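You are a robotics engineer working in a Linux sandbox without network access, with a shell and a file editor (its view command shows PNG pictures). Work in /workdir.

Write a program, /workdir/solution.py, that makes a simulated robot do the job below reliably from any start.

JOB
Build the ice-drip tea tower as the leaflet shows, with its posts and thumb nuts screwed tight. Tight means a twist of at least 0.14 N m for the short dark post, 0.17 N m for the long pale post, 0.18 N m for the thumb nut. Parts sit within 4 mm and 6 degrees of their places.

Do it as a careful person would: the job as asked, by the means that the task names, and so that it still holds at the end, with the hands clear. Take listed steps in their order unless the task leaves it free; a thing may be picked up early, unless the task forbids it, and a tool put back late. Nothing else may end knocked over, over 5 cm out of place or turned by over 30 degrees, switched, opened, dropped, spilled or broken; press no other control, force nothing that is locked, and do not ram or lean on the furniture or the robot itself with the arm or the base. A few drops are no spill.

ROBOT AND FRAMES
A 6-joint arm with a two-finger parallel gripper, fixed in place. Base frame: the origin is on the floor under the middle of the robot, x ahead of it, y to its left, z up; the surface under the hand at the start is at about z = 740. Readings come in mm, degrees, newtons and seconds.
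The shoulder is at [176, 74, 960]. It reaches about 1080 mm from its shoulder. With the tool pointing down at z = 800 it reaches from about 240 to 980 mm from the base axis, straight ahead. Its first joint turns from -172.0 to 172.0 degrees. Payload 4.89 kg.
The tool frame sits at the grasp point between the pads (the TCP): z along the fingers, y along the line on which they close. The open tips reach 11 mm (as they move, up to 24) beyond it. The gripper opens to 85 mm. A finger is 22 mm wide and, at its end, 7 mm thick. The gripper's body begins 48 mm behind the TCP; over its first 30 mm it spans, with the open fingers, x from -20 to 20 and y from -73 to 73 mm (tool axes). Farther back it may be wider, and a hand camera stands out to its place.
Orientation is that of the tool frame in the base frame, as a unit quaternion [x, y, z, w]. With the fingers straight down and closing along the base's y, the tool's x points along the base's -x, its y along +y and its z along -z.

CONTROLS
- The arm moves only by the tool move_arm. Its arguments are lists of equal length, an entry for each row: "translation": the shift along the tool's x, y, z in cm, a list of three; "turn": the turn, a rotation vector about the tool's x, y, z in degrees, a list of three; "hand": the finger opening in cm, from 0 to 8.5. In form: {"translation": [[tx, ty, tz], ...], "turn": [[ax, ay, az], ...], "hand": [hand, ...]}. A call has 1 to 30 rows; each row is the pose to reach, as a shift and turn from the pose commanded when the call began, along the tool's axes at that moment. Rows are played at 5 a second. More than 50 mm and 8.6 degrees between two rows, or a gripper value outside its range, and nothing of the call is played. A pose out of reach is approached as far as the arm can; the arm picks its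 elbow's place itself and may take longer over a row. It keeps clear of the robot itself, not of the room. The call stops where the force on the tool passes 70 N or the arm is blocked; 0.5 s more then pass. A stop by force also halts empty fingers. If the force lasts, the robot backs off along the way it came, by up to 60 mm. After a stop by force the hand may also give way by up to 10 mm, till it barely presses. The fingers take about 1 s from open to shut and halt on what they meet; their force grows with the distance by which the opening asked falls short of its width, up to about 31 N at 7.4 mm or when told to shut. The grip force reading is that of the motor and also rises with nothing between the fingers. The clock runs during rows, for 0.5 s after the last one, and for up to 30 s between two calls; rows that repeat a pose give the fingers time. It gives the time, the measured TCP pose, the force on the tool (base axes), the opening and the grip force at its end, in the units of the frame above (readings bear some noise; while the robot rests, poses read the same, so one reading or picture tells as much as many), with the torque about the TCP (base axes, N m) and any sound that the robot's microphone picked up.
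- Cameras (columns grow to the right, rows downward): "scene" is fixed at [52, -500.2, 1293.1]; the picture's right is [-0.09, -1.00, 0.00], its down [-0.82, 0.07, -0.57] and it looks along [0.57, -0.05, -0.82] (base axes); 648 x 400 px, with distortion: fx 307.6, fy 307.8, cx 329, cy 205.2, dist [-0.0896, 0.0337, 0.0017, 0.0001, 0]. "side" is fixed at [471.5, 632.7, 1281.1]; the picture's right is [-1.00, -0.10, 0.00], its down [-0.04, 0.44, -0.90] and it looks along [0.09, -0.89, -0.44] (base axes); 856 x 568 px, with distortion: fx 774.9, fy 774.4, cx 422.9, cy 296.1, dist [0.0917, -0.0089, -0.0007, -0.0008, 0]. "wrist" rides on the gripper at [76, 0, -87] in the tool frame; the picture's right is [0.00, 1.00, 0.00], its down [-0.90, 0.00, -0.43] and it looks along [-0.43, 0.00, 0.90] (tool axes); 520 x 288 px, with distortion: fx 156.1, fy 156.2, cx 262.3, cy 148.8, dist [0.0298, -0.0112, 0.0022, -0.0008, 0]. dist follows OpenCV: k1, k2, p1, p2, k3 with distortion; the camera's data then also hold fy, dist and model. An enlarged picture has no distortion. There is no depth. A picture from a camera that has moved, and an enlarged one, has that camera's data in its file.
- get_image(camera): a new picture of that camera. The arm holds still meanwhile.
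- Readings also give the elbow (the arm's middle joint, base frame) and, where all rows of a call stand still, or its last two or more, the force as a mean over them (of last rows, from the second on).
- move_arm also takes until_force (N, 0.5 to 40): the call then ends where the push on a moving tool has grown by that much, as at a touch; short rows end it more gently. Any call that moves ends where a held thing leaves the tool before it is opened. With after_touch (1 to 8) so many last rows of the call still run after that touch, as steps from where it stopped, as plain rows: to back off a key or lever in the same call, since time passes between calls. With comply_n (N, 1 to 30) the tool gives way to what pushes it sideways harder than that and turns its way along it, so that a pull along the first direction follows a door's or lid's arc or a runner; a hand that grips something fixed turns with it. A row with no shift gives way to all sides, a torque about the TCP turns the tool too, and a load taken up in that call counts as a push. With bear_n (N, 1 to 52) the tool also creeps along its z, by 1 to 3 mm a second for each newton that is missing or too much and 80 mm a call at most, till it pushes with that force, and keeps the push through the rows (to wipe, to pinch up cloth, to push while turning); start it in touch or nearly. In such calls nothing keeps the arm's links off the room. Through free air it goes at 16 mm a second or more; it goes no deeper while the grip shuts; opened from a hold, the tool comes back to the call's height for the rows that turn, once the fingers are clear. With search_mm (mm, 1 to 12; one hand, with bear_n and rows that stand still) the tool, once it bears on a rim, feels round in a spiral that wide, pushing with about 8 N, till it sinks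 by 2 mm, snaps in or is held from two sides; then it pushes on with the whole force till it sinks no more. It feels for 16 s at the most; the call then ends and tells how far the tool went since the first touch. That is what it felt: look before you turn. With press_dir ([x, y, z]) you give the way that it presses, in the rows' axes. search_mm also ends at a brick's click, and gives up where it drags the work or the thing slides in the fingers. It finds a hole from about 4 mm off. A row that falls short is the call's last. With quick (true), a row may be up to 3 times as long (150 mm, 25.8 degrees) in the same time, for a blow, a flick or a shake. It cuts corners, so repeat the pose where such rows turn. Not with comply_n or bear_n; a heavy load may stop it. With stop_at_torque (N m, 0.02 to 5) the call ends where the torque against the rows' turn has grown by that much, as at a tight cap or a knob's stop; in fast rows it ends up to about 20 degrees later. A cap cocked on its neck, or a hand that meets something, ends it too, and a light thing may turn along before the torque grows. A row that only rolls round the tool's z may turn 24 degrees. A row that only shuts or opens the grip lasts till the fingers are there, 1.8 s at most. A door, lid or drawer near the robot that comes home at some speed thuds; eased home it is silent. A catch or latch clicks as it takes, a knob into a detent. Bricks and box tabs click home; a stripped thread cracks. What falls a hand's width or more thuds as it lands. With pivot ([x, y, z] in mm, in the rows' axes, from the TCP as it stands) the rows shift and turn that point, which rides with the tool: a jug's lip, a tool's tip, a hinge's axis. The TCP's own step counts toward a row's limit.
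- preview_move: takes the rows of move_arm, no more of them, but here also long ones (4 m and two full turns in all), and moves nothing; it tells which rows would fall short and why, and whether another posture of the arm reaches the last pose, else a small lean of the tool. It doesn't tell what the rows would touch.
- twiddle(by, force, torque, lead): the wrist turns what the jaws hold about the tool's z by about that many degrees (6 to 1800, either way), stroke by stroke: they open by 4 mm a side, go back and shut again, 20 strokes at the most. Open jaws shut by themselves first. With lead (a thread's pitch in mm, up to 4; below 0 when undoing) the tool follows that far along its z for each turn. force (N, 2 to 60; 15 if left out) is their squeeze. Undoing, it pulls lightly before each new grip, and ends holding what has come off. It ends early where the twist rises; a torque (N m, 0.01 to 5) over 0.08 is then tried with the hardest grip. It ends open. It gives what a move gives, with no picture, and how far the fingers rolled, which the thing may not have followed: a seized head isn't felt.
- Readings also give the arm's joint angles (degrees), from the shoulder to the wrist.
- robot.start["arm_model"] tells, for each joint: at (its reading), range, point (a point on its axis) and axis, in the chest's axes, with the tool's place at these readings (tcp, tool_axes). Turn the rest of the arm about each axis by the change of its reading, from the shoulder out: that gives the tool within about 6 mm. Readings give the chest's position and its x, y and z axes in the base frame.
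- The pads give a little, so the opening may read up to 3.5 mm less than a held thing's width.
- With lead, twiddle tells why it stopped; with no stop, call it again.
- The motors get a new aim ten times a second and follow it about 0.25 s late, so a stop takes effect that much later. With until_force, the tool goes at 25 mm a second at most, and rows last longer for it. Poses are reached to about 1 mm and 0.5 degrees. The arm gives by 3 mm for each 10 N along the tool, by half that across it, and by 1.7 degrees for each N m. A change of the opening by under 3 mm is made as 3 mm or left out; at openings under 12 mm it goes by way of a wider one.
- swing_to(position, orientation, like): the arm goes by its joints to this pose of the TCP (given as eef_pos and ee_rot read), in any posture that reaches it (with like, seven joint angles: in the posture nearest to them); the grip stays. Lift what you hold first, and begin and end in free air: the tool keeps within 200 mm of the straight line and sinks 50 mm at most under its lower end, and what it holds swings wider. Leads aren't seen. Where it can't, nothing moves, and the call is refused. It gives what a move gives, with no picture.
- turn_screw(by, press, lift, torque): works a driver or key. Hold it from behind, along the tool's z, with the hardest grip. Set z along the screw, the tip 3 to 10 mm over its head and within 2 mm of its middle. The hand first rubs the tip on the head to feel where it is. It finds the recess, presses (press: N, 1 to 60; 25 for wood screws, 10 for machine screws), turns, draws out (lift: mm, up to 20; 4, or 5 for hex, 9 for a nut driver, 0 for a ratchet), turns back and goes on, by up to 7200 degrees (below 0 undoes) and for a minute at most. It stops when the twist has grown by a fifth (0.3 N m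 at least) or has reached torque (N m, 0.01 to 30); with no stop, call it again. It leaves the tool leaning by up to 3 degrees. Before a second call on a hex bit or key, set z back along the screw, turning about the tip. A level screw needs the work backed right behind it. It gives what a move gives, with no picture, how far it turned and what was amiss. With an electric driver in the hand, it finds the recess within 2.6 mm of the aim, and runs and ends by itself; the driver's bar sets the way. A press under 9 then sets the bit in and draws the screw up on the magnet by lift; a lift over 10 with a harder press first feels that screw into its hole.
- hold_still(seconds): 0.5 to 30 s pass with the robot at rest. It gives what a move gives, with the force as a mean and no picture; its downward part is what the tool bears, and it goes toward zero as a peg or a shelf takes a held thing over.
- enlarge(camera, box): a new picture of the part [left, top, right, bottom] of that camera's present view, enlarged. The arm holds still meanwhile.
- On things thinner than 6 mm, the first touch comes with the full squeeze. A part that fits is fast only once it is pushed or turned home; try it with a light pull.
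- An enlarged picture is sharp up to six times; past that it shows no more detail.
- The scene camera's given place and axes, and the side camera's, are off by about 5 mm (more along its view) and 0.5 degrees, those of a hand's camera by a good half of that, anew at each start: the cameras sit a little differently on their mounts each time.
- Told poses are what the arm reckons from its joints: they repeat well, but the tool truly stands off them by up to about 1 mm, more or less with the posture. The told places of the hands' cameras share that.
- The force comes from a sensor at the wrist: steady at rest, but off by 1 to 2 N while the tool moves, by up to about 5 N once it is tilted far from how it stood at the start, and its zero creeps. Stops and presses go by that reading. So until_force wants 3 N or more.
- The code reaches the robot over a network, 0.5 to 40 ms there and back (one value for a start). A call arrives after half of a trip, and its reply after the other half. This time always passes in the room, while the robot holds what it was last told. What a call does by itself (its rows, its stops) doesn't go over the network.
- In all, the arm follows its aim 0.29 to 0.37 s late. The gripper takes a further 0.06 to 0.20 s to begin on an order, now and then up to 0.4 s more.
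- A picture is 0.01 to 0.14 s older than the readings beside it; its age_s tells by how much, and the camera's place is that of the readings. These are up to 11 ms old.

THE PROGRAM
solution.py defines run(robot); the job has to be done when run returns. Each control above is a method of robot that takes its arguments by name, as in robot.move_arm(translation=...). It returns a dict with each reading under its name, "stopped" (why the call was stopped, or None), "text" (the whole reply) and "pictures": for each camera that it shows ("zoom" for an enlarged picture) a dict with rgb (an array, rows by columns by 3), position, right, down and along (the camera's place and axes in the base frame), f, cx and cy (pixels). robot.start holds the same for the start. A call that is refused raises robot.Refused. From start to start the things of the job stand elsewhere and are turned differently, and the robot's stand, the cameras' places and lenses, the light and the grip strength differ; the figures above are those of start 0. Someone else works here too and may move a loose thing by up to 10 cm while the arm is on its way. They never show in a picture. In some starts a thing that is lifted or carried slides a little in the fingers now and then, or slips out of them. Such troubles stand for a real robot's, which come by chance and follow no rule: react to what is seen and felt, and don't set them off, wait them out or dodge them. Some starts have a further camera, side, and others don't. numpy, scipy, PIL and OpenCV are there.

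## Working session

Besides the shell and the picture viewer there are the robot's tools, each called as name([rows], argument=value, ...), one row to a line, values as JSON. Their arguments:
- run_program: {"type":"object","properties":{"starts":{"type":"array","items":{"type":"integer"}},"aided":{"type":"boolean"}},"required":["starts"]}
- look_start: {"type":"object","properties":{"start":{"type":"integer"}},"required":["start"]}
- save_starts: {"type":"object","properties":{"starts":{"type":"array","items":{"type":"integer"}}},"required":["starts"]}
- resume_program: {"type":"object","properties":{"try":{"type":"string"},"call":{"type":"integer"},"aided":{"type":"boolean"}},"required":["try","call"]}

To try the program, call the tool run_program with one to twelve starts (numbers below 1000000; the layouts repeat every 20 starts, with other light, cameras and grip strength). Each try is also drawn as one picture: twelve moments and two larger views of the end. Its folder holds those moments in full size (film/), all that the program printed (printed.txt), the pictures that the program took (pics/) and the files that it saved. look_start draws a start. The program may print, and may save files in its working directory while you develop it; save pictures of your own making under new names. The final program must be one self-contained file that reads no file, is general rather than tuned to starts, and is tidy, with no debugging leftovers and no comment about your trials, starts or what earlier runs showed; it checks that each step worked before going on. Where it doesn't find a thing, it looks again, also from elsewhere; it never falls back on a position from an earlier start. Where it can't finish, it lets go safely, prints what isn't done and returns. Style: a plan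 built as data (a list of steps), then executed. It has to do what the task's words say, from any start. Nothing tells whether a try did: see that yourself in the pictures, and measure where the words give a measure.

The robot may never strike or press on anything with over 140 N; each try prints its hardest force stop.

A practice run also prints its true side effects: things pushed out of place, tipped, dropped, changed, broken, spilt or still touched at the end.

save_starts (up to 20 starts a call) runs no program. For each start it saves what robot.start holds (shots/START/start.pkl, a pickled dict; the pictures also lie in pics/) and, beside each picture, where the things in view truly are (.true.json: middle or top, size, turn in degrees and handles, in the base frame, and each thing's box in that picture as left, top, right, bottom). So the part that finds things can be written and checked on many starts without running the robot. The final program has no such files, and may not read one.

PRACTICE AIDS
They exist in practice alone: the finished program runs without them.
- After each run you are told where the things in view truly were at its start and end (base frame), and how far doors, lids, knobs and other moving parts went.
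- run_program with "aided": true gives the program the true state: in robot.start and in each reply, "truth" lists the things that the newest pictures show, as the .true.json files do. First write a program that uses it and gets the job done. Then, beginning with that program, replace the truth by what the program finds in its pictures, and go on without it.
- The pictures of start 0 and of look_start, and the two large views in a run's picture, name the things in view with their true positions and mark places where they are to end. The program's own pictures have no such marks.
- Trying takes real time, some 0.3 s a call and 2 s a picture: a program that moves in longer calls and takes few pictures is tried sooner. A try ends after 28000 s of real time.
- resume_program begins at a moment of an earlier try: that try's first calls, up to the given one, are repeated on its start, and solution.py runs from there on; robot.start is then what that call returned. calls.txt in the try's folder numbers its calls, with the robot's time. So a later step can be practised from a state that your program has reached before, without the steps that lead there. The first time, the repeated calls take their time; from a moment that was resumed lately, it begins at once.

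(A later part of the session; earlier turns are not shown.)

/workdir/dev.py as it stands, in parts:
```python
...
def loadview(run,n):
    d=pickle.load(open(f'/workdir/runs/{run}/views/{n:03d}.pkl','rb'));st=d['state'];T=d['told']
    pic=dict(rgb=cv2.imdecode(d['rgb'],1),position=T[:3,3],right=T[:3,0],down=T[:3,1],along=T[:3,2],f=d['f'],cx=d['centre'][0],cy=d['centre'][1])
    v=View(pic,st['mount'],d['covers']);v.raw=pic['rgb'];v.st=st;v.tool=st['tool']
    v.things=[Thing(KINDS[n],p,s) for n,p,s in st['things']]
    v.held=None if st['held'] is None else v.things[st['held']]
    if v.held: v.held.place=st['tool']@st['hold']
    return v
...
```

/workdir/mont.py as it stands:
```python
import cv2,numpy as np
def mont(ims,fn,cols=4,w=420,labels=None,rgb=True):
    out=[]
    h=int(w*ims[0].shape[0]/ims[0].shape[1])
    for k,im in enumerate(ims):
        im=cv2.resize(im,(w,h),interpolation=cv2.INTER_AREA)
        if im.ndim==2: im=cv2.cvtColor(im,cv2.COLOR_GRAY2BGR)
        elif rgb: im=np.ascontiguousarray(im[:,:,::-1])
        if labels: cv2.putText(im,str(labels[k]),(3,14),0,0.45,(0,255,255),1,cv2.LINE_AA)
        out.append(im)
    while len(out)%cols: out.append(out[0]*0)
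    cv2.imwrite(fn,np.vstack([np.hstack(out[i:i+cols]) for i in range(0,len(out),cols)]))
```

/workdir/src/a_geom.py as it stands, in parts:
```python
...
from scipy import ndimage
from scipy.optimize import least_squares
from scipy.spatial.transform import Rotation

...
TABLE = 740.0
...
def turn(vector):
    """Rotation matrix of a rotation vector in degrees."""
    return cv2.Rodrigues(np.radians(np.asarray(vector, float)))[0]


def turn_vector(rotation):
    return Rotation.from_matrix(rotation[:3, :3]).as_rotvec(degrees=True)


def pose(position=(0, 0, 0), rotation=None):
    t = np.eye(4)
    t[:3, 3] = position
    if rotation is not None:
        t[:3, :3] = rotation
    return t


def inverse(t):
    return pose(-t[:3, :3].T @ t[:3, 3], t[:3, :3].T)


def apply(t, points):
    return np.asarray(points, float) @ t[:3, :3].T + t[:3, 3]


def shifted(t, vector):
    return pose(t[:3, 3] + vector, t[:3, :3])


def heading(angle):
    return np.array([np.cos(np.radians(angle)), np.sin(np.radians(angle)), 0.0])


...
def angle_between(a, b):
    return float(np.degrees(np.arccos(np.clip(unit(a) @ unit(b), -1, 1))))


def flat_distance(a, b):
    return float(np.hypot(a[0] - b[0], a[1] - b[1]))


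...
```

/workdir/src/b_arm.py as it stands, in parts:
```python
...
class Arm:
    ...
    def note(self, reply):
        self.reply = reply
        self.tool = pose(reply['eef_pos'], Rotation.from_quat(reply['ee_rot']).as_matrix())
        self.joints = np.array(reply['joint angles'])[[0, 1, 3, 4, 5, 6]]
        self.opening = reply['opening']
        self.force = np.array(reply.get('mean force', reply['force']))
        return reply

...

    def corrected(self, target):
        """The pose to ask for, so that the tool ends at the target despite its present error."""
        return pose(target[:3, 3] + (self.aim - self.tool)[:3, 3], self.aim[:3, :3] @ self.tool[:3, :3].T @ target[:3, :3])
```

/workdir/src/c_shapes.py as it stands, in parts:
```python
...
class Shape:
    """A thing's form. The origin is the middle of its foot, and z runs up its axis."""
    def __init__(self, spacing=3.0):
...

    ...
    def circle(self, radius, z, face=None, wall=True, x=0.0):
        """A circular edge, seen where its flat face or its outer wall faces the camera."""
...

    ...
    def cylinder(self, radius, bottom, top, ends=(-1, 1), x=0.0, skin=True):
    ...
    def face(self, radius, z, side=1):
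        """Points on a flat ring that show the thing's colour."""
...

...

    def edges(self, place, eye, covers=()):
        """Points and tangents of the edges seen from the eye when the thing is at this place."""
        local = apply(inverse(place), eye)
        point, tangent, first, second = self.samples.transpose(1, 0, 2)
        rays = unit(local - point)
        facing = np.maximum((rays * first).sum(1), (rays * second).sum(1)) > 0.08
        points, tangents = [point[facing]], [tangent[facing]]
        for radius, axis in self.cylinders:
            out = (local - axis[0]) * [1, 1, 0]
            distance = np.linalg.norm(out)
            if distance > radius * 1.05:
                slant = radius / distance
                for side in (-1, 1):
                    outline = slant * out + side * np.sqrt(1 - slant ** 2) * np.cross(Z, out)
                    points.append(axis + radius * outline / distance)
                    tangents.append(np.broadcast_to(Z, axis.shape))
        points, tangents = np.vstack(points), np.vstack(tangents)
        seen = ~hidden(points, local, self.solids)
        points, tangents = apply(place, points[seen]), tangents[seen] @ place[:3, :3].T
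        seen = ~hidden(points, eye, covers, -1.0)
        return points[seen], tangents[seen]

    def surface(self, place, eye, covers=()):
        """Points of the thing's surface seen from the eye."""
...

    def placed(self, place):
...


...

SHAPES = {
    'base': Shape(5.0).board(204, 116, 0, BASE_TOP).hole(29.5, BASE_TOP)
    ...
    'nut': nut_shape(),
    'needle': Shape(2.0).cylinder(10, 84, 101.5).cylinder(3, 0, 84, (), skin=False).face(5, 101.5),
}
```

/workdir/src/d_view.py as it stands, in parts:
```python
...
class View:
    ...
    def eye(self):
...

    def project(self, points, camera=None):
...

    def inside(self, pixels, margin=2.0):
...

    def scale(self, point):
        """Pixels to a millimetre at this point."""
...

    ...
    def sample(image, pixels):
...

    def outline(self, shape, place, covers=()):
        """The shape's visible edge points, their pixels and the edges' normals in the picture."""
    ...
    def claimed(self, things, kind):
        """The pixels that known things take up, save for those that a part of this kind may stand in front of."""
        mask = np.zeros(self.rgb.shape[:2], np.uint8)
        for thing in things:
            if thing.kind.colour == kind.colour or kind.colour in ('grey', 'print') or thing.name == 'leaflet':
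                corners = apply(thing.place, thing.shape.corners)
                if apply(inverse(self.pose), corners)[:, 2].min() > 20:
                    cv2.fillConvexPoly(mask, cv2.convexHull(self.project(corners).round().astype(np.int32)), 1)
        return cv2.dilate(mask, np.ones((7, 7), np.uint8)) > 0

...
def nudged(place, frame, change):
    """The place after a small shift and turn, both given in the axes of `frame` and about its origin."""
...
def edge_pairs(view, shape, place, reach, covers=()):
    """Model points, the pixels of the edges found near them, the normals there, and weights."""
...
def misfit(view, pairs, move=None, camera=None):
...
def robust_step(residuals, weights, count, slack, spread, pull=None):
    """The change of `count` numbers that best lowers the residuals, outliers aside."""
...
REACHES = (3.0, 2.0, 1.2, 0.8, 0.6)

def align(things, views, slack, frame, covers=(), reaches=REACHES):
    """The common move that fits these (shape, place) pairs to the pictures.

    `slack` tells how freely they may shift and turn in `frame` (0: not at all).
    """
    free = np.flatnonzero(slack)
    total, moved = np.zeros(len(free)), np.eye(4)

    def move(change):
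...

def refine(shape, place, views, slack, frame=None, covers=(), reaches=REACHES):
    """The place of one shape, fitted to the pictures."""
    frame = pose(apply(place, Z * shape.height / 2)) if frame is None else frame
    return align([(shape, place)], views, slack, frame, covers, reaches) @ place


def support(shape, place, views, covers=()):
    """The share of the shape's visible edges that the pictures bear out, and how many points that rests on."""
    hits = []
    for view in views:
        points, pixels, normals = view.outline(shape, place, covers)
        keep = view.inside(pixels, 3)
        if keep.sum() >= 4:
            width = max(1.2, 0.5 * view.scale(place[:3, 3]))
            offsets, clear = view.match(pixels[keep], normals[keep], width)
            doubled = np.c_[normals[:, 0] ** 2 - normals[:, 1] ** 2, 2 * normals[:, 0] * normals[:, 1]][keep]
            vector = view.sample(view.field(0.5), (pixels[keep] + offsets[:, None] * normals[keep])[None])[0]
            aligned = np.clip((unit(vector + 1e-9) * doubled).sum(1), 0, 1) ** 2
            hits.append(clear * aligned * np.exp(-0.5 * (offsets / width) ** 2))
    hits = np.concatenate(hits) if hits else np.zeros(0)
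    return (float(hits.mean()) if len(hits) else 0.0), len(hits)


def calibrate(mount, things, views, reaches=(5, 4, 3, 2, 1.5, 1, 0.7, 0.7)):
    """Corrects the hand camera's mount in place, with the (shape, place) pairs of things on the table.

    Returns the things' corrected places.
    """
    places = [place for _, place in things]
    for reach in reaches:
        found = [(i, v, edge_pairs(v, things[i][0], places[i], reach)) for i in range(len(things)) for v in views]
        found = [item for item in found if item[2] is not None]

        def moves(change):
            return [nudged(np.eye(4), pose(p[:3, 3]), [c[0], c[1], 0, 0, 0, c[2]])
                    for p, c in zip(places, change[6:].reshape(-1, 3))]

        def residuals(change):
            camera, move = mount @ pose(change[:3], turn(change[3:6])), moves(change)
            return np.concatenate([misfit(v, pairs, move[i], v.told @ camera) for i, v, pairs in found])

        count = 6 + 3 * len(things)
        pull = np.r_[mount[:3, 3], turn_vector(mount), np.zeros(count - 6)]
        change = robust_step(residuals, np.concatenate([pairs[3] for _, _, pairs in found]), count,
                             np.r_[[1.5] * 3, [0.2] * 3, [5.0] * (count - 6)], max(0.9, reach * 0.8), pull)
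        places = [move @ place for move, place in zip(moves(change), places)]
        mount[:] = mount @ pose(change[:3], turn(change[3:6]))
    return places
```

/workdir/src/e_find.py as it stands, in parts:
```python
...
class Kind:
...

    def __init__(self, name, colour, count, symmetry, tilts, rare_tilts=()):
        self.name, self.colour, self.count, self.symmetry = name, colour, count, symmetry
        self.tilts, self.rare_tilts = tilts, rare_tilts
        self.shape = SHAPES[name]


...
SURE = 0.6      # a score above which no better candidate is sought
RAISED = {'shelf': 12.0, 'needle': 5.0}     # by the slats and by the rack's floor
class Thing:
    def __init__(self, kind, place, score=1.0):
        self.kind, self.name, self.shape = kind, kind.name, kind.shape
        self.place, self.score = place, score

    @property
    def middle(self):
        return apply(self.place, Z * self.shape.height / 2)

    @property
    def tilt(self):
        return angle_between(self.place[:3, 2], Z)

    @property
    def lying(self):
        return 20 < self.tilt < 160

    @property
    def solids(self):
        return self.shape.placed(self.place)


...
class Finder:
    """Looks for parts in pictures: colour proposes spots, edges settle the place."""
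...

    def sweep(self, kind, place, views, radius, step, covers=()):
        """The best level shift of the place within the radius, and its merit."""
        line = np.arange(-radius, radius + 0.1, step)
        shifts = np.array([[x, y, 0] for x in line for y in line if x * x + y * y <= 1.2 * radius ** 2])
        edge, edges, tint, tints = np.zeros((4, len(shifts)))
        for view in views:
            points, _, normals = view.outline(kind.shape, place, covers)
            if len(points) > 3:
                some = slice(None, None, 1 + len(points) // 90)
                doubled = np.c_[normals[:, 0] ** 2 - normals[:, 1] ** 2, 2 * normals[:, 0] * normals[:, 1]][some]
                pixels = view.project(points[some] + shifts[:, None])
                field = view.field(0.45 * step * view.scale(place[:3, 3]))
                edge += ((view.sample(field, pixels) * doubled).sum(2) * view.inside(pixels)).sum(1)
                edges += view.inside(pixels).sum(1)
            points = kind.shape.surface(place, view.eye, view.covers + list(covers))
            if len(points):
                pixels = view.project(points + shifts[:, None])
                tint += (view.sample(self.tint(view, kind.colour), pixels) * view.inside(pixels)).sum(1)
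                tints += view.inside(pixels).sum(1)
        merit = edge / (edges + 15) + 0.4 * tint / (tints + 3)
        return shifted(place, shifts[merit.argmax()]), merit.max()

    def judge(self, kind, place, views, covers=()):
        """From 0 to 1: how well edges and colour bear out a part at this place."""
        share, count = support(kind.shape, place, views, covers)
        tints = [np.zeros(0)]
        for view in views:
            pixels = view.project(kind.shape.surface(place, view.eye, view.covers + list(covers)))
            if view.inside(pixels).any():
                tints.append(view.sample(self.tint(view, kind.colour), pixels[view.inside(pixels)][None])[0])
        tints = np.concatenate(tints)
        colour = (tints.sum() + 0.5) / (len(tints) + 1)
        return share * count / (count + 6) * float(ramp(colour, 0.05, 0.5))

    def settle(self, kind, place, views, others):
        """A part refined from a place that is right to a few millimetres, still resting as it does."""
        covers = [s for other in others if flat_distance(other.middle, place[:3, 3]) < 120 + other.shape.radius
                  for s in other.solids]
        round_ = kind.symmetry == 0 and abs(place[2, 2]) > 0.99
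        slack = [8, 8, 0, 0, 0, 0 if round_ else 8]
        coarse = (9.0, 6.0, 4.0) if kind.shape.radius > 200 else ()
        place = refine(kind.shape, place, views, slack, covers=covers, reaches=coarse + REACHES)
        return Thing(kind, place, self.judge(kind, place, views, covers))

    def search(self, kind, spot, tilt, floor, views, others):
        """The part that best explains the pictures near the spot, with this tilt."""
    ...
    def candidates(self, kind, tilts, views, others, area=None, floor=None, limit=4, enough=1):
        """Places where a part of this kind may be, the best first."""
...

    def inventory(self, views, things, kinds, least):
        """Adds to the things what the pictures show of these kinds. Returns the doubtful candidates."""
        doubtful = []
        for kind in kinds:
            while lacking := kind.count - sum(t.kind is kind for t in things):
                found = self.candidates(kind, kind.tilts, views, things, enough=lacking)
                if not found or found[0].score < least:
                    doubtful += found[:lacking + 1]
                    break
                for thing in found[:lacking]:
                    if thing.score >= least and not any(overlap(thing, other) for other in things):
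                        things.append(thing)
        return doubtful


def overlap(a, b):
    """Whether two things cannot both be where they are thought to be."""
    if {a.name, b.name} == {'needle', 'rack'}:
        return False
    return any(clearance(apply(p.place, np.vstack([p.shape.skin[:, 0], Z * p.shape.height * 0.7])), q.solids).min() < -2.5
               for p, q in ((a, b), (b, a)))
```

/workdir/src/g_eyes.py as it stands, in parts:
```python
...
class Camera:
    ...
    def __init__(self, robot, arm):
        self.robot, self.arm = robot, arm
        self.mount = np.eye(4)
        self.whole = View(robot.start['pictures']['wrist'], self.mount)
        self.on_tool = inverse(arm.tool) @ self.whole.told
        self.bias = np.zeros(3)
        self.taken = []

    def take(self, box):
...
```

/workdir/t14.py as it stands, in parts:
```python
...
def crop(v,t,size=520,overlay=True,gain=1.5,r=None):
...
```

View /workdir/v/a.png

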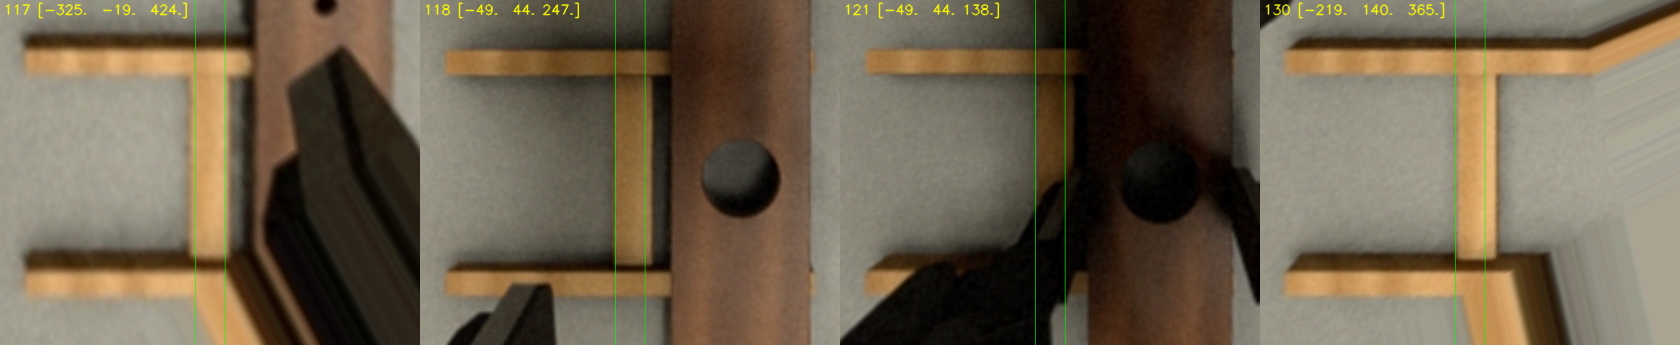

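```bash
cd /workdir && cp -r src v/src_011 && python3 - <<'E'
import re
p='src/c_shapes.py';s=open(p).read()
s=s.replace("""    'needle': Shape(2.0).cylinder(10, 84, 101.5).cylinder(3, 0, 84, (), skin=False).face(5, 101.5),""",
"""    'needle': Shape(2.0).cylinder(10, 84, 100.5).cylinder(3, 12, 84, (), skin=False)
    .cylinder(1.8, 0, 5, (-1,), skin=False).face(5, 100.5),""")
open(p,'w').write(s)
p='src/e_find.py';s=open(p).read()
a=s.index("    def sweep(self");b=s.index("    def judge(")
s=s[:a]+'''    def sweep(self, kind, place, views, radius, step, covers=(), plane=(X, Y)):
        """The best shift of the place in the plane within the radius, and its merit."""
        line = np.arange(-radius, radius + 0.1, step)
        shifts = np.array([[x, y] for x in line for y in line if x * x + y * y <= 1.2 * radius ** 2]) @ plane
        edge, edges, tint, tints = np.zeros((4, len(shifts)))
        for view in views:
            points, _, normals = view.outline(kind.shape, place, covers)
            if len(points) > 3:
                some = slice(None, None, 1 + len(points) // 90)
                doubled = np.c_[normals[:, 0] ** 2 - normals[:, 1] ** 2, 2 * normals[:, 0] * normals[:, 1]][some]
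                pixels = view.project(points[some] + shifts[:, None])
                field = view.field(0.45 * step * view.scale(place[:3, 3]))
                edge += ((view.sample(field, pixels) * doubled).sum(2) * view.inside(pixels)).sum(1)
                edges += view.inside(pixels).sum(1)
            points = kind.shape.surface(place, view.eye, view.covers + list(covers))
            if len(points):
                pixels = view.project(points + shifts[:, None])
                tint += (view.sample(self.tint(view, kind.colour), pixels) * view.inside(pixels)).sum(1)
                tints += view.inside(pixels).sum(1)
        merit = edge / (edges + 15) + 0.4 * tint / (tints + 3)
        return shifted(place, shifts[merit.argmax()]), merit.max()

'''+s[b:]
open(p,'w').write(s)
E
cat > t17.py <<'E'
from dev import *
import re
from multiprocessing import Pool
def tracked(run):
    return [int(m[1]) for l in open(f'runs/{run}/log.txt') if (m:=re.search(r'track view(\d+)',l))]
def fit(finder,part,tool,hold,view,covers):
    shape,place=part.shape,tool@hold
    frame=tool@pose(Z*15)
    starts=[finder.sweep(part.kind,nudged(place,frame,[0,0,0,0,a,0]),[view],11,1.4,covers,tool[:3,::2][:,:2].T) for a in range(-9,10,3)]
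    starts=[place]+[p for p,_ in sorted(starts,key=lambda x:-x[1])[:3]]
    fits=[refine(shape,p,[view],[3,0.3,3,0.5,3,0],frame,covers) for p in starts]
    sc=[support(shape,p,[view],covers)[0] for p in fits]
    sc[0]+=0.03
    i=int(np.argmax(sc));return fits[i],sc[i],i
def one(a):
    run,n=a
    v=loadview(run,n);part=v.held
    if part is None: return None
    F=Finder(v.st['grey'],np.ones((5,5),bool))
    covers=[s for t in v.things if t is not part and flat_distance(t.middle,part.middle)<t.shape.radius+part.shape.radius+30 for s in t.solids]
    hold=v.st['hold'];t0=time.process_time()
    p,s,i=fit(F,part,v.tool,hold,v,covers);dt=time.process_time()-t0
    rng=np.random.default_rng(n);errs=[]
    for k in range(3):
        h=nudged(inverse(v.tool)@p,pose(Z*15),[rng.uniform(-4,4),0,rng.uniform(-9,2),0,rng.uniform(-8,8),0])
        q,s2,_=fit(F,part,v.tool,h,v,covers)
        errs.append(f'{np.linalg.norm(q[:3,3]-p[:3,3]):.1f}/{angle_between(q[:3,2],p[:3,2]):.1f}')
    d=(inverse(v.tool)@p)[:3,3]-hold[:3,3]
    return f"{run[4:]} {n} {part.name:11s} s{s:.2f} i{i} foot{d.round(1)} r{turn_vector(inverse(v.tool)@p@inverse(hold)).round(1)[:2]} {' '.join(errs)} {dt:.1f}s", max(float(e.split('/')[0]) for e in errs), np.abs(d).max(), s
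if __name__=='__main__':
    jobs=[(r,n) for r in ['011_start0','011_start21','011_start26','011_start39'] for n in tracked(r)]
    with Pool(4) as P: R=[r for r in P.map(one,jobs) if r]
    print(len(R))
    for t,e,d,s in R:
        if e>1.0 or d>1.3 or s<0.55: print(t)
E
nproc; OMP_NUM_THREADS=1 python3 t17.py
```

```text
2
195
start0 171 needle      s0.70 i0 foot[-4.1  1.3 -1.6] r[-0.7 -2.8] 4.7/3.3 1.4/1.0 1.3/0.9 0.1s
start0 172 needle      s0.70 i1 foot[-12.1   1.3  -2.6] r[-0.7 -8. ] 2.9/2.0 2.3/1.6 0.9/0.6 0.1s
start0 173 needle      s0.47 i1 foot[-15.7  -0.    7.2] r[ 0.1 -4.3] 10.9/3.8 6.7/2.8 2.3/1.3 0.1s
start21 83 ring        s0.82 i0 foot[ 0.8 -0.1 -1.3] r[0.1 0.2] 0.0/0.0 0.1/0.1 0.1/0.0 0.1s
start21 155 ice funnel  s0.67 i1 foot[ 0.7 -0.3  4.8] r[ 0.1 -0.2] 0.0/0.0 0.0/0.0 0.0/0.0 0.1s
start21 156 ice funnel  s0.77 i0 foot[-2.1 -0.8  1.8] r[ 0.6 -0.9] 0.1/0.0 0.1/0.0 0.1/0.1 0.1s
start21 162 lid         s0.81 i0 foot[ 1.2  0.2 -1.8] r[ 0.1 -0.1] 0.1/0.0 0.0/0.0 0.0/0.0 0.1s
start21 163 lid         s0.89 i0 foot[ 1.   0.1 -1.6] r[ 0.  -0.1] 0.0/0.0 0.1/0.0 0.1/0.0 0.1s
start21 175 needle      s0.69 i0 foot[-7.8  1.3 -3.6] r[-0.8 -5.9] 1.2/0.9 1.2/0.9 1.4/1.0 0.1s
start21 176 needle      s0.70 i0 foot[ 2.4  1.8 -0.8] r[-1.1  1.6] 0.2/0.1 0.1/0.1 14.1/9.8 0.1s
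start21 177 needle      s0.64 i2 foot[-7.9  0.   7.3] r[-0.1 -0. ] 3.4/1.1 0.3/0.1 0.4/0.2 0.1s
start26 76 pale post   s0.86 i0 foot[ 1.3 -0.1 -0.4] r[-0.1  0.7] 0.0/0.0 0.0/0.0 0.0/0.0 0.1s
start39 25 dark post   s0.66 i0 foot[ 1.   0.1 -1.5] r[ 0.1 -0.1] 0.0/0.0 0.0/0.0 0.0/0.0 0.1s
start39 26 dark post   s0.51 i2 foot[ 7.1 -0.7 -5. ] r[1.5 5. ] 0.3/0.2 0.4/0.4 0.5/0.5 0.1s
start39 62 shelf       s0.93 i0 foot[ 0.6 -0.1  5.9] r[0.1 0. ] 0.1/0.1 0.0/0.1 0.1/0.1 0.1s
start39 63 shelf       s0.82 i0 foot[-0.2 -0.1  2.3] r[ 0.2 -0.2] 0.1/0.1 0.1/0.1 0.0/0.1 0.1s
```

```bash
cd /workdir && cat > t18.py <<'E'
from dev import *
from t14 import crop
ims=[];lab=[]
for run,n in [('011_start0',168),('011_start0',169),('011_start0',170),('011_start0',172),('011_start21',176),('011_start0',174),('011_start0',175),('011_start21',179)]:
    v=loadview(run,n);t=[t for t in v.things if t.name=='needle'][0]
    tr=[x for x in v.st['truth'] if 'needle' in x['name']]
    print(n,t.middle,t.tilt,tr and {k:tr[0][k] for k in tr[0] if k in('centre','size','tilt','foot_top_z','yaw')})
    k=Thing(t.kind,t.place)
    c=Thing(t.kind,shifted(t.place,t.place[:3,2]*30))
    im=crop(v,c,560,False,2.2,r=36)
    cc=v.project(c.middle);r=36*v.scale(c.middle);z=560/(2*r)
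    p,uv,_=v.outline(t.shape,t.place)
    for q in uv:
        q=(q-cc)*z+280;cv2.circle(im,(int(q[0]*16),int(q[1]*16)),20,(0,255,0),-1,cv2.LINE_AA,4)
    ims.append(im);lab.append(n)
mont(ims,'v/a.png',cols=4,w=460,labels=lab)
E
python3 t18.py
```

```text
168 [ 321.78 -711.3   795.25] 0.0 {'centre': [323.0, -710.0, 796.0], 'size': [20.0, 20.0, 102.0], 'yaw': -135.0, 'tilt': 2, 'foot_top_z': [745.0, 847.0]}
169 [ 322.02 -711.44  795.25] 0.0 {'centre': [323.0, -710.0, 796.0], 'size': [20.0, 20.0, 102.0], 'yaw': -135.0, 'tilt': 2, 'foot_top_z': [745.0, 847.0]}
170 [ 321.94 -710.78  795.25] 0.0 {'centre': [323.0, -710.0, 796.0], 'size': [20.0, 20.0, 102.0], 'yaw': -135.0, 'tilt': 2, 'foot_top_z': [745.0, 847.0]}
172 [ 478.9  -370.82 1111.45] 0.2099816816405391 {'centre': [479.0, -369.0, 1112.0], 'size': [20.0, 20.0, 102.0], 'yaw': -103.0, 'tilt': 2, 'foot_top_z': [1061.0, 1163.0]}
176 [ 493.68 -441.79 1111.75] 0.10627336607716485 {'centre': [493.0, -440.0, 1113.0], 'size': [20.0, 20.0, 102.0], 'yaw': -98.0, 'tilt': 2, 'foot_top_z': [1062.0, 1164.0]}
174 [ 481.17 -373.28 1006.55] 2.114679543373502 {'centre': [481.0, -372.0, 1008.0], 'size': [20.0, 20.0, 102.0], 'yaw': -103.0, 'tilt': 0, 'foot_top_z': [957.0, 1059.0]}
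175 [ 481.17 -373.28 1006.55] 2.114679543373502 {'centre': [481.0, -372.0, 1008.0], 'size': [20.0, 20.0, 102.0], 'yaw': -103.0, 'tilt': 0, 'foot_top_z': [957.0, 1059.0]}
179 [ 490.81 -440.93 1006.52] 3.8932463360945144 {'centre': [492.0, -442.0, 1008.0], 'size': [20.0, 20.0, 102.0], 'yaw': -98.0, 'tilt': 0, 'foot_top_z': [957.0, 1059.0]}
```

View /workdir/v/a.png

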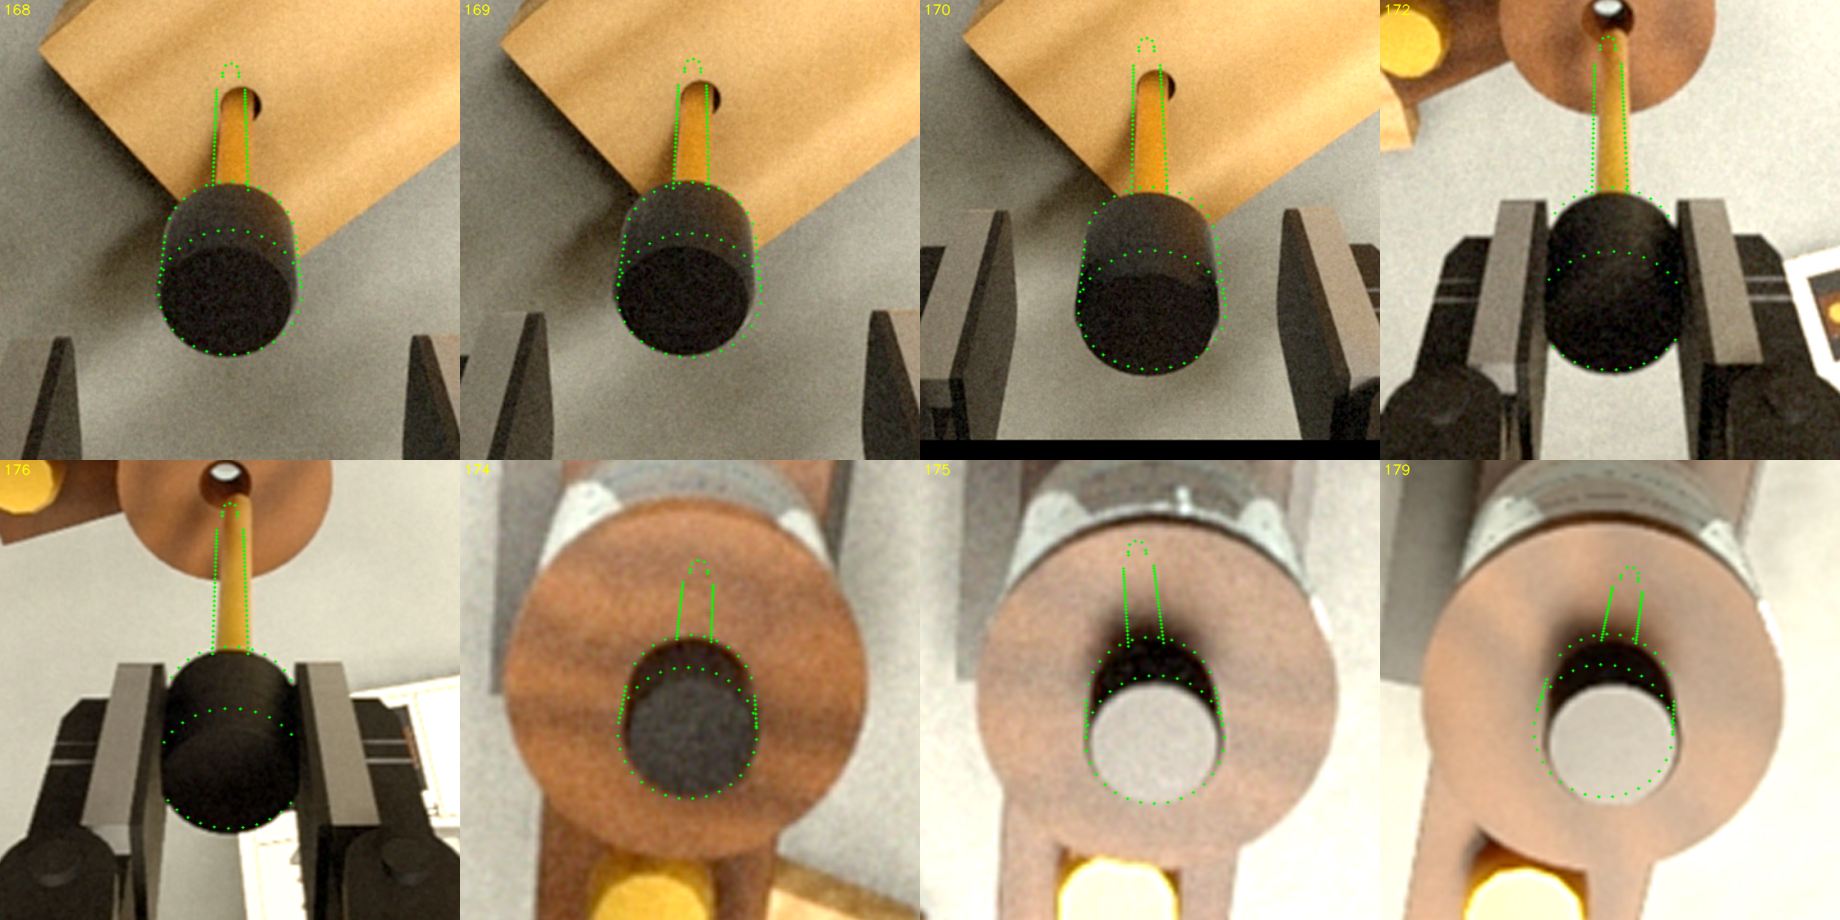

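```bash
cd /workdir && cat > t19.py <<'E'
from dev import *
from scipy.optimize import minimize
def shape(p):
    rt,rb,zb,rr,rm=p[:5]
    s=Shape(2.0).cylinder(rm,89,97,()).cylinder(rt,101.9,102,(1,),skin=False).cylinder(rb,zb,zb+0.1,(-1,),skin=False).cylinder(rr,14,84,(),skin=False)
    return s
sets=[]
for run,ns in [('011_start0',(167,168,169,170)),('011_start21',(171,172,173,174))]:
    vs=[loadview(run,n) for n in ns];t=[t for t in vs[-1].things if t.name=='needle'][0]
    cov=[s for o in vs[-1].things if o.name=='rack' for s in o.solids]
    sets.append((vs,t.place,cov))
def score(p,verbose=False):
    s=shape(p);tot=0
    for vs,pl,cov in sets:
        q=refine(s,pl,vs,[2,2,0.01,4,4,0],pose(pl[:3,3]),cov,(3,2,1.2,.8,.6,.6))
        r=[]
        for v in vs:
            pr=edge_pairs(v,s,q,0.8,cov)
            if pr is not None: r.append(np.minimum(np.abs(misfit(v,pr))/v.scale(q[:3,3]+Z*90),0.6)*pr[3]+0.6*(1-pr[3]))
        tot+=np.concatenate(r).mean()
        if verbose: print(apply(q,Z*51),angle_between(q[:3,2],Z),q[:3,2],support(s,q,vs,cov))
    return tot
p=np.array([9,9,84,3,10.])
for it in range(2):
  for i,rng in enumerate([np.arange(8,10.1,.25),np.arange(8,10.1,.25),np.arange(83,87.1,.5),np.arange(2.4,3.5,.1),np.arange(9.4,10.3,.2)]):
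    sc=[score(np.r_[p[:i],x,p[i+1:]]) for x in rng];p[i]=rng[np.argmin(sc)]
    if it: print(i,p[i],np.round(sc,3))
score(p,True)
E
python3 t19.py
```

```text
0 9.25 [0.47 0.46 0.48 0.47 0.4  0.36 0.42 0.45 0.51]
1 9.75 [0.44 0.45 0.46 0.49 0.47 0.42 0.39 0.36 0.4 ]
2 84.5 [0.44 0.41 0.39 0.36 0.38 0.41 0.44 0.44 0.44]
3 2.9000000000000004 [0.54 0.49 0.45 0.41 0.38 0.36 0.39 0.41 0.45 0.49 0.52]
4 9.799999999999999 [0.4  0.38 0.36 0.37 0.39]
[ 322.36 -708.62  795.97] 3.948681983433709 [-0.02 -0.07  1.  ] (0.6711057623819803, 314)
[ 262.81 -818.29  795.87] 4.34656608151582 [-0.03 -0.07  1.  ] (0.7069795502723109, 315)
```

```bash
cd /workdir && python3 - <<'E'
p='src/c_shapes.py';s=open(p).read()
a=s.index("    'needle': Shape")
s=s[:a]+"""    'needle': needle_shape(),
}
"""
s=s.replace('''SHAPES = {''','''def needle_shape():
    shape = Shape(2.0).cylinder(9.8, 84.5, 98, (-1,)).cylinder(9.25, 101.9, 102, (1,), skin=False).face(5, 102)
    shape.cylinder(2.9, 14, 84, (), skin=False)
    shape.spacing = 0.4
    return shape.cylinder(1.5, 0, 2, (-1,), skin=False)


SHAPES = {''')
open(p,'w').write(s)
E
cat > t20.py <<'E'
from t17 import *
from t14 import crop
ims=[]
for run,n in [('011_start0',171),('011_start0',172),('011_start0',173),('011_start21',175),('011_start21',176),('011_start21',177)]:
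    print(one((run,n))[0])
    v=loadview(run,n);part=v.held;F=Finder(v.st['grey'],np.ones((5,5),bool))
    covers=[s for t in v.things if t is not part and flat_distance(t.middle,part.middle)<t.shape.radius+part.shape.radius+30 for s in t.solids]
    p,s,i=fit(F,part,v.tool,v.st['hold'],v,covers);t=Thing(part.kind,p)
    tr=[x for x in v.st['truth'] if 'needle' in x['name']][0];print('    ',tr['centre']-t.middle,tr['tilt'],t.tilt)
    ims.append(crop(v,Thing(t.kind,p),600,True,2.2,r=55))
mont(ims,'v/a.png',cols=3,w=560)
E
python3 t20.py
```

```text
start0 171 needle      s0.67 i2 foot[ 6.3  1.6 -0.4] r[-0.8  4. ] 0.2/0.1 0.1/0.1 0.1/0.1 0.1s
     [ 0.54 -1.61 -0.24] 2 4.202655282885918
start0 172 needle      s0.66 i1 foot[-11.5   1.3  -4. ] r[-0.7 -8.4] 0.2/0.2 8.2/5.8 5.3/3.8 0.1s
     [-2.87  4.6  -3.67] 2 8.610733006929566
start0 173 needle      s0.62 i0 foot[ 3.2  0.1 -0.1] r[-0.   1.9] 3.8/1.5 3.5/1.4 20.5/9.3 0.1s
     [0.69 0.92 1.37] 1 1.6646930020886925
start21 175 needle      s0.78 i0 foot[ 6.6  2.  -0.9] r[-1.3  4. ] 0.1/0.1 0.1/0.1 0.3/0.1 0.1s
     [ 0.29 -1.07 -0.75] 2 4.1644410155625184
start21 176 needle      s0.65 i0 foot[ 2.9  1.8 -0.8] r[-1.1  1.6] 4.3/3.1 0.3/0.2 0.3/0.2 0.1s
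     [-0.46  0.14 -0.24] 2 1.9806594307085745
start21 177 needle      s0.64 i0 foot[-1.   0.1  0.8] r[-0.1  0.2] 0.3/0.1 3.2/1.2 4.7/1.7 0.1s
     [0.25 1.61 0.94] 1 0.1574792794717003
```

View /workdir/v/a.png

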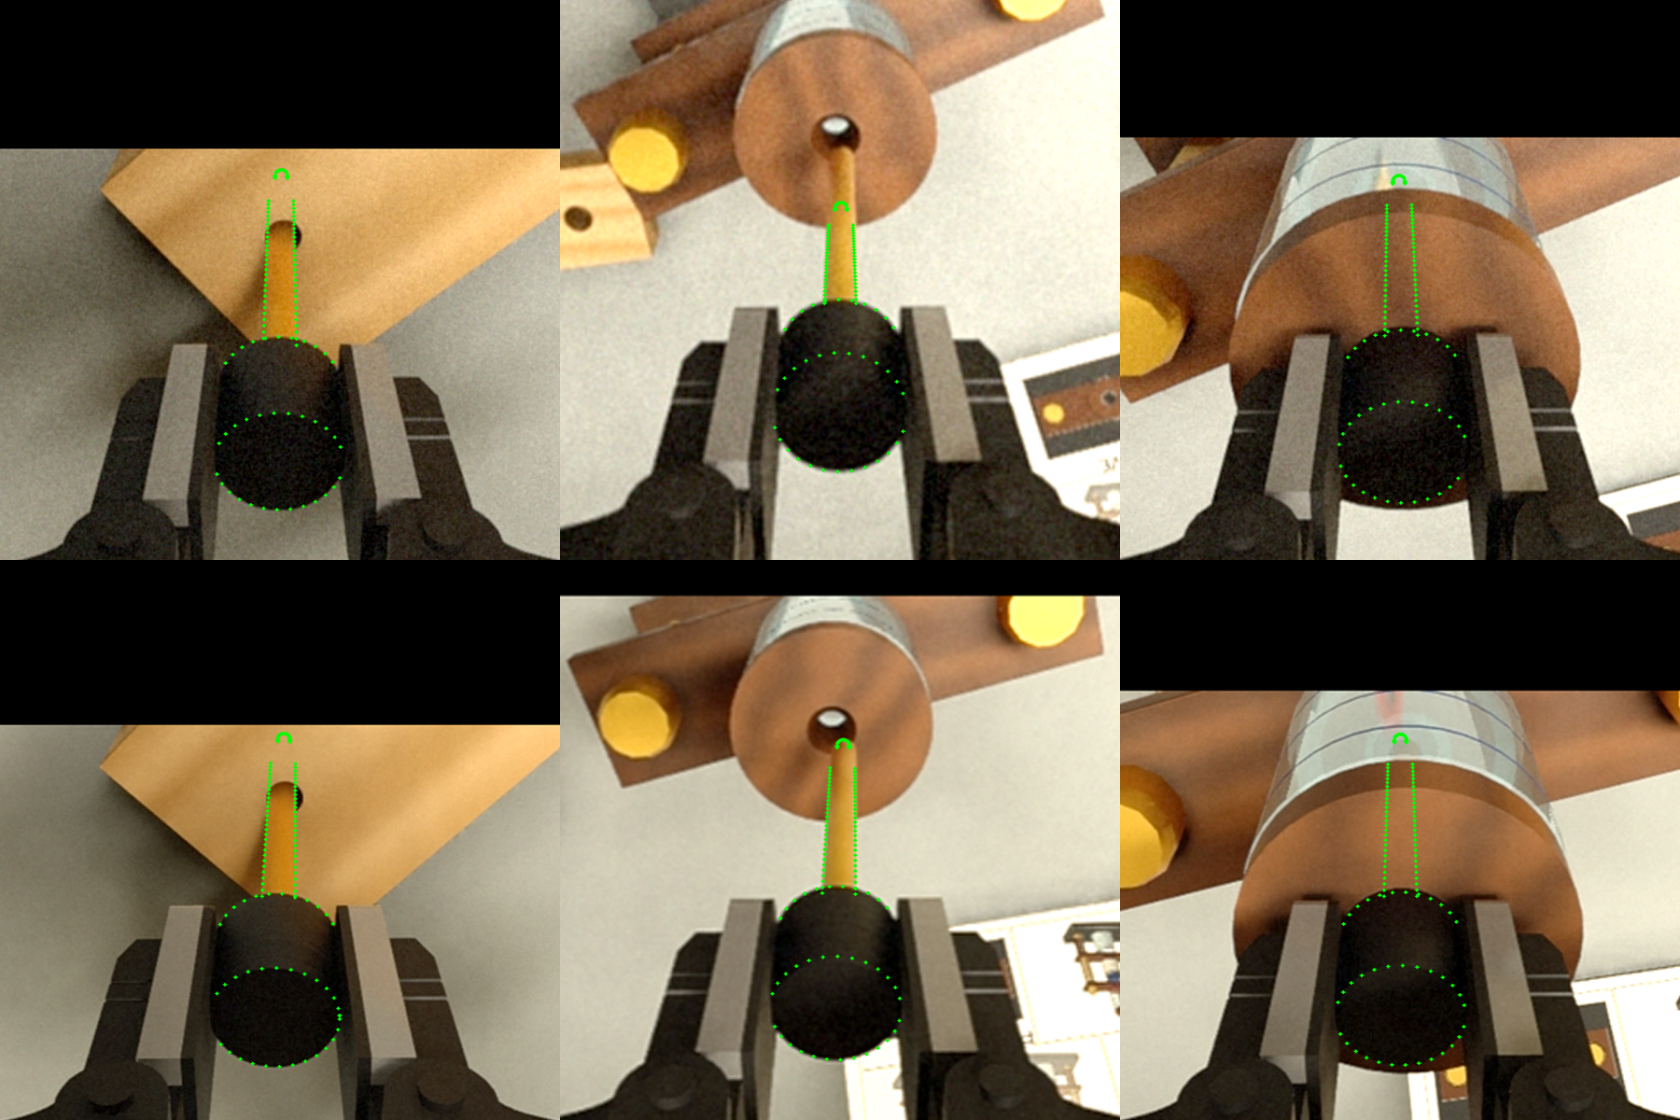

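```bash
cd /workdir && python3 - <<'E'
import re
def sub(p,a,b,count=1):
    s=open(p).read(); assert a in s,(p,a); open(p,'w').write(s.replace(a,b,count))
def between(p,a,b,new):
    s=open(p).read(); i=s.index(a); j=s.index(b,i) if b else len(s); open(p,'w').write(s[:i]+new+s[j:])

# shapes
sub('src/c_shapes.py','''    def edges(self, place, eye, covers=()):''','''    def join(self, other, place):
        """Adds the edges and the bulk of another shape that stands upright at this place."""
        self.samples = np.vstack([self.samples, other.samples @ place[:3, :3].T + np.outer([1, 0, 0, 0], place[:3, 3])])
        self.cylinders += [(radius, apply(place, axis)) for radius, axis in other.cylinders]
        self.solids += other.placed(place)
        self.corners = np.vstack([self.corners, apply(place, other.corners)])
        self.height, self.radius = self.corners[:, 2].max(), max(self.radius, other.radius)

    def edges(self, place, eye, covers=()):''')

# view: one shape at a time
between('src/d_view.py','def align(','def support(','''def refine(shape, place, views, slack, frame=None, covers=(), reaches=REACHES):
    """The place of the shape, fitted to the pictures.

    `slack` tells how freely it may shift and turn in `frame` (0: not at all), by default about its middle.
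    """
    frame = pose(apply(place, Z * shape.height / 2)) if frame is None else frame
    free = np.flatnonzero(slack)
    total = np.zeros(len(free))

    def move(change):
        full = np.zeros(6)
        full[free] = change
        return nudged(np.eye(4), frame, full)

    for reach in reaches:
        found = [(v, pairs) for v in views if (pairs := edge_pairs(v, shape, place, reach, covers)) is not None]
        if not found:
            break

        def residuals(change):
            return np.concatenate([misfit(v, pairs, move(change)) for v, pairs in found])

        width = max(0.8, 0.6 * reach * max(v.scale(frame[:3, 3]) for v, _ in found))
        change = robust_step(residuals, np.concatenate([pairs[3] for _, pairs in found]), len(free),
                             np.asarray(slack)[free], width, total)
        total += change
        place = move(change) @ place
    return place


''')
between('src/d_view.py','def calibrate(',None,'''def calibrate(mount, shape, place, views):
    """Corrects the hand camera's mount in place, on a thing that rests on the table. Returns the thing's place."""
    for reach in (5, 4, 3, 2, 1.5, 1, 0.7, 0.7):
        found = [(v, pairs) for v in views if (pairs := edge_pairs(v, shape, place, reach)) is not None]

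        def move(change):
            return nudged(np.eye(4), pose(place[:3, 3]), [change[6], change[7], 0, 0, 0, change[8]])

        def residuals(change):
            camera = mount @ pose(change[:3], turn(change[3:6]))
            return np.concatenate([misfit(v, pairs, move(change), v.told @ camera) for v, pairs in found])

        change = robust_step(residuals, np.concatenate([pairs[3] for _, pairs in found]), 9,
                             np.repeat([1.5, 0.2, 5.0], 3), max(0.9, reach * 0.8),
                             np.r_[mount[:3, 3], turn_vector(mount), np.zeros(3)])
        place = move(change) @ place
        mount[:] = mount @ pose(change[:3], turn(change[3:6]))
    return place
''')

# finder
sub('src/e_find.py','''    def __init__(self, name, colour, count, symmetry, tilts, rare_tilts=()):''','''    def __init__(self, name, colour, count, symmetry, tilts, rare_tilts=(), shape=None):''')
sub('src/e_find.py','''        self.shape = SHAPES[name]''','''        self.shape = shape or SHAPES[name]''')
sub('src/e_find.py','''    @property
    def solids(self):
        return self.shape.placed(self.place)
''','''    @property
    def corners(self):
        return apply(self.place, self.shape.corners)

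    @property
    def solids(self):
        return self.shape.placed(self.place)


def solids_near(things, point):
    return [solid for thing in things if flat_distance(thing.middle, point) < 120 + thing.shape.radius
            for solid in thing.solids]
''')
sub('src/e_find.py','''        covers = [s for other in others if flat_distance(other.middle, place[:3, 3]) < 120 + other.shape.radius
                  for s in other.solids]
''','''        covers = solids_near(others, place[:3, 3])
''')
sub('src/d_view.py','''                corners = apply(thing.place, thing.shape.corners)
                if apply(inverse(self.pose), corners)[:, 2].min() > 20:
                    cv2.fillConvexPoly(mask, cv2.convexHull(self.project(corners).round().astype(np.int32)), 1)''','''                if apply(inverse(self.pose), thing.corners)[:, 2].min() > 20:
                    cv2.fillConvexPoly(mask, cv2.convexHull(self.project(thing.corners).round().astype(np.int32)), 1)''')
between('src/e_find.py','    def inventory(','def overlap(','''    def inventory(self, views, things, kinds, least):
        """Adds to the things what the pictures show of these kinds. Returns the doubtful candidates."""
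        doubtful = []
        for kind in kinds:
            while lacking := kind.count - sum(t.kind is kind for t in things):
                found = self.candidates(kind, kind.tilts, views, things, enough=lacking)
                if not found or found[0].score < least:
                    doubtful += found[:lacking + 2]
                    break
                for thing in found[:lacking]:
                    if thing.score >= least and not any(overlap(thing, other) for other in things):
                        things.append(thing)
        return doubtful

    def propped(self, thing, views, others):
        """The thing with its height and tilt left free, where that explains the pictures clearly better."""
        kind, covers = thing.kind, solids_near(others, thing.middle)
        step = min(15.0, 500 / max(kind.shape.radius, kind.shape.height / 2))
        best, bar = thing, thing.score + 0.06
        for tip in [np.zeros(3)] + [size * step * heading(a) for size in (1, 2) for a in range(0, 360, 60)]:
            place = nudged(thing.place, pose(thing.middle), [0, 0, 0, *tip])
            place = shifted(place, Z * (thing.corners[:, 2].min() - apply(place, kind.shape.corners)[:, 2].min()))
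            place = self.sweep(kind, place, views, 12, 2, covers)[0]
            place = refine(kind.shape, place, views, [6, 6, 6, 8, 8, 8], covers=covers, reaches=(4.0,) + REACHES)
            score = self.judge(kind, place, views, covers)
            if score > bar and apply(place, kind.shape.corners)[:, 2].min() > TABLE - 3:
                best, bar = Thing(kind, place, score), score
        return best

    def locate(self, kind, views, others, spot, guesses=()):
        """A part that may have come to rest anyhow near the spot, or None."""
        floors = {TABLE, TABLE + RAISED.get(kind.name, 0)}
        floors |= {round(other.corners[:, 2].max() - 10 * (other.name == 'base')) for other in others
                   if other.name in ('base', 'rack', 'shelf') and flat_distance(other.middle, spot) < 170}
        found = [self.settle(kind, place, views, others) for place in guesses]
        for floor in sorted(floors):
            if not any(thing.score > SURE for thing in found):
                found += self.candidates(kind, kind.tilts + kind.rare_tilts, views, others, (spot, 170), floor)
        found.sort(key=lambda thing: -thing.score)
        found = [self.propped(thing, views, others) for thing in found[:1 if found and found[0].score > SURE else 3]]
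        return max((thing for thing in found if thing.score > 0.35), key=lambda thing: thing.score, default=None)


''')

# arm
sub('src/b_arm.py','''    def corrected(self, target):''','''    def twiddle(self, **options):
        """Turns what lies between the fingers. Returns how far they rolled, and whether the twist stopped them."""
        reply = self.note(self.robot.twiddle(**options))
        self.aim, self.hand = self.tool.copy(), self.opening
        return abs(reply['fingers rolled']), bool(reply['stopped'])

    @property
    def gripping(self):
        return self.opening > self.hand + 2.5

    def corrected(self, target):''')
sub('src/b_arm.py',"        self.force = np.array(reply.get('mean force', reply['force']))\n","")
sub('src/b_arm.py',"        self.joints = np.array(reply['joint angles'])[[0, 1, 3, 4, 5, 6]]\n","")
sub('src/b_arm.py',"        self.reply = reply\n","")
sub('src/g_eyes.py',"        self.taken = []\n","")
sub('src/a_geom.py',"from scipy.optimize import least_squares\n","")
E
grep -h '^\[.*\]      *<[a-z ]* \[' runs/011_start*/log.txt | awk '{print $NF, $0}' | sort | head -12 | cut -c1-120; grep -h 'twiddle' runs/011_start21/log.txt | head -3 | cut -c1-700; cat runs/011_start39/printed.txt | tail -5
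```

```text
s0.40> [  47.2 c39 p19]      <ice funnel [ 591.3 -724.   786. ] tilt0 s0.40>
s0.43> [  54.4 c44 p21]      <ice funnel [  45.2 -532.1  786. ] tilt0 s0.43>
s0.44> [  42.9 c36 p17]      <ice funnel [ 417.  -896.9  786. ] tilt0 s0.44>
s0.48> [  47.3 c37 p17]      <ice funnel [ 556.  -628.4  786. ] tilt0 s0.48>
s0.49> [  47.2 c39 p19]      <beaker [ 230.6 -486.7  773. ] tilt0 s0.49>
s0.50> [  47.3 c37 p17]      <beaker [ 156.5 -669.7  773. ] tilt0 s0.50>
s0.51> [  54.4 c44 p21]      <beaker [ 429.4 -638.5  773. ] tilt0 s0.51>
s0.53> [  42.9 c36 p17]      <beaker [ 168.6 -796.7  773. ] tilt0 s0.53>
s0.57> [  47.2 c39 p19]      <needle [ 321.8 -711.3  795.8] tilt0 s0.57>
s0.59> [  54.4 c44 p21]      <needle [ 251.6 -640.1  795.8] tilt0 s0.59>
s0.61> [  47.3 c37 p17]      <needle [ 261.6 -820.6  795.8] tilt0 s0.61>
s0.63> [  47.3 c37 p17]      <basket [ 209.6 -916.7  758. ] tilt0 s0.63>
[ 175.1 c74 p29]     . twiddle {'by': 1800, 'force': 20, 'torque': 0.18900000000000003, 'lead': 1.25} t: 175.1 | eef_pos: [536.7, -387.0, 835.5] | mean force: [-0.19, -0.17, -0.18] | wrist_torque: [0.01, -0.05, 0.0] | opening: 38.0 | fingers rolled: 880.0 | strokes: 6
[ 210.4 c75 p29]     . twiddle {'by': 1800, 'force': 20, 'torque': 0.18900000000000003, 'lead': 1.25} t: 210.4 | eef_pos: [536.6, -387.0, 835.1] | mean force: [-0.12, -0.43, -0.19] | wrist_torque: [0.07, -0.02, 0.0] | opening: 38.0 | fingers rolled: 181.0 | strokes: 4 | stopped: the twist at the wrist rose to the torque asked for
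[ 342.7 c117 p43]     . twiddle {'by': 1800, 'force': 20, 'torque': 0.18900000000000003, 'lead': 1.25} t: 342.7 | eef_pos: [446.2, -507.3, 835.7] | mean force: [0.2, 0.21, -0.29] | wrist_torque: [-0.02, -0.02, 0.01] | opening: 38.9 | fingers rolled: 880.0 | strokes: 6
  File "solution.py", line 1116, in expect_free
    raise Trouble(f'the arm was stopped ({stop})')
<run_path>.Trouble: the arm was stopped (stopped in row 4: the held thing left the tool; the commanded pose is now the measured one)

built 10 t 837.3
```

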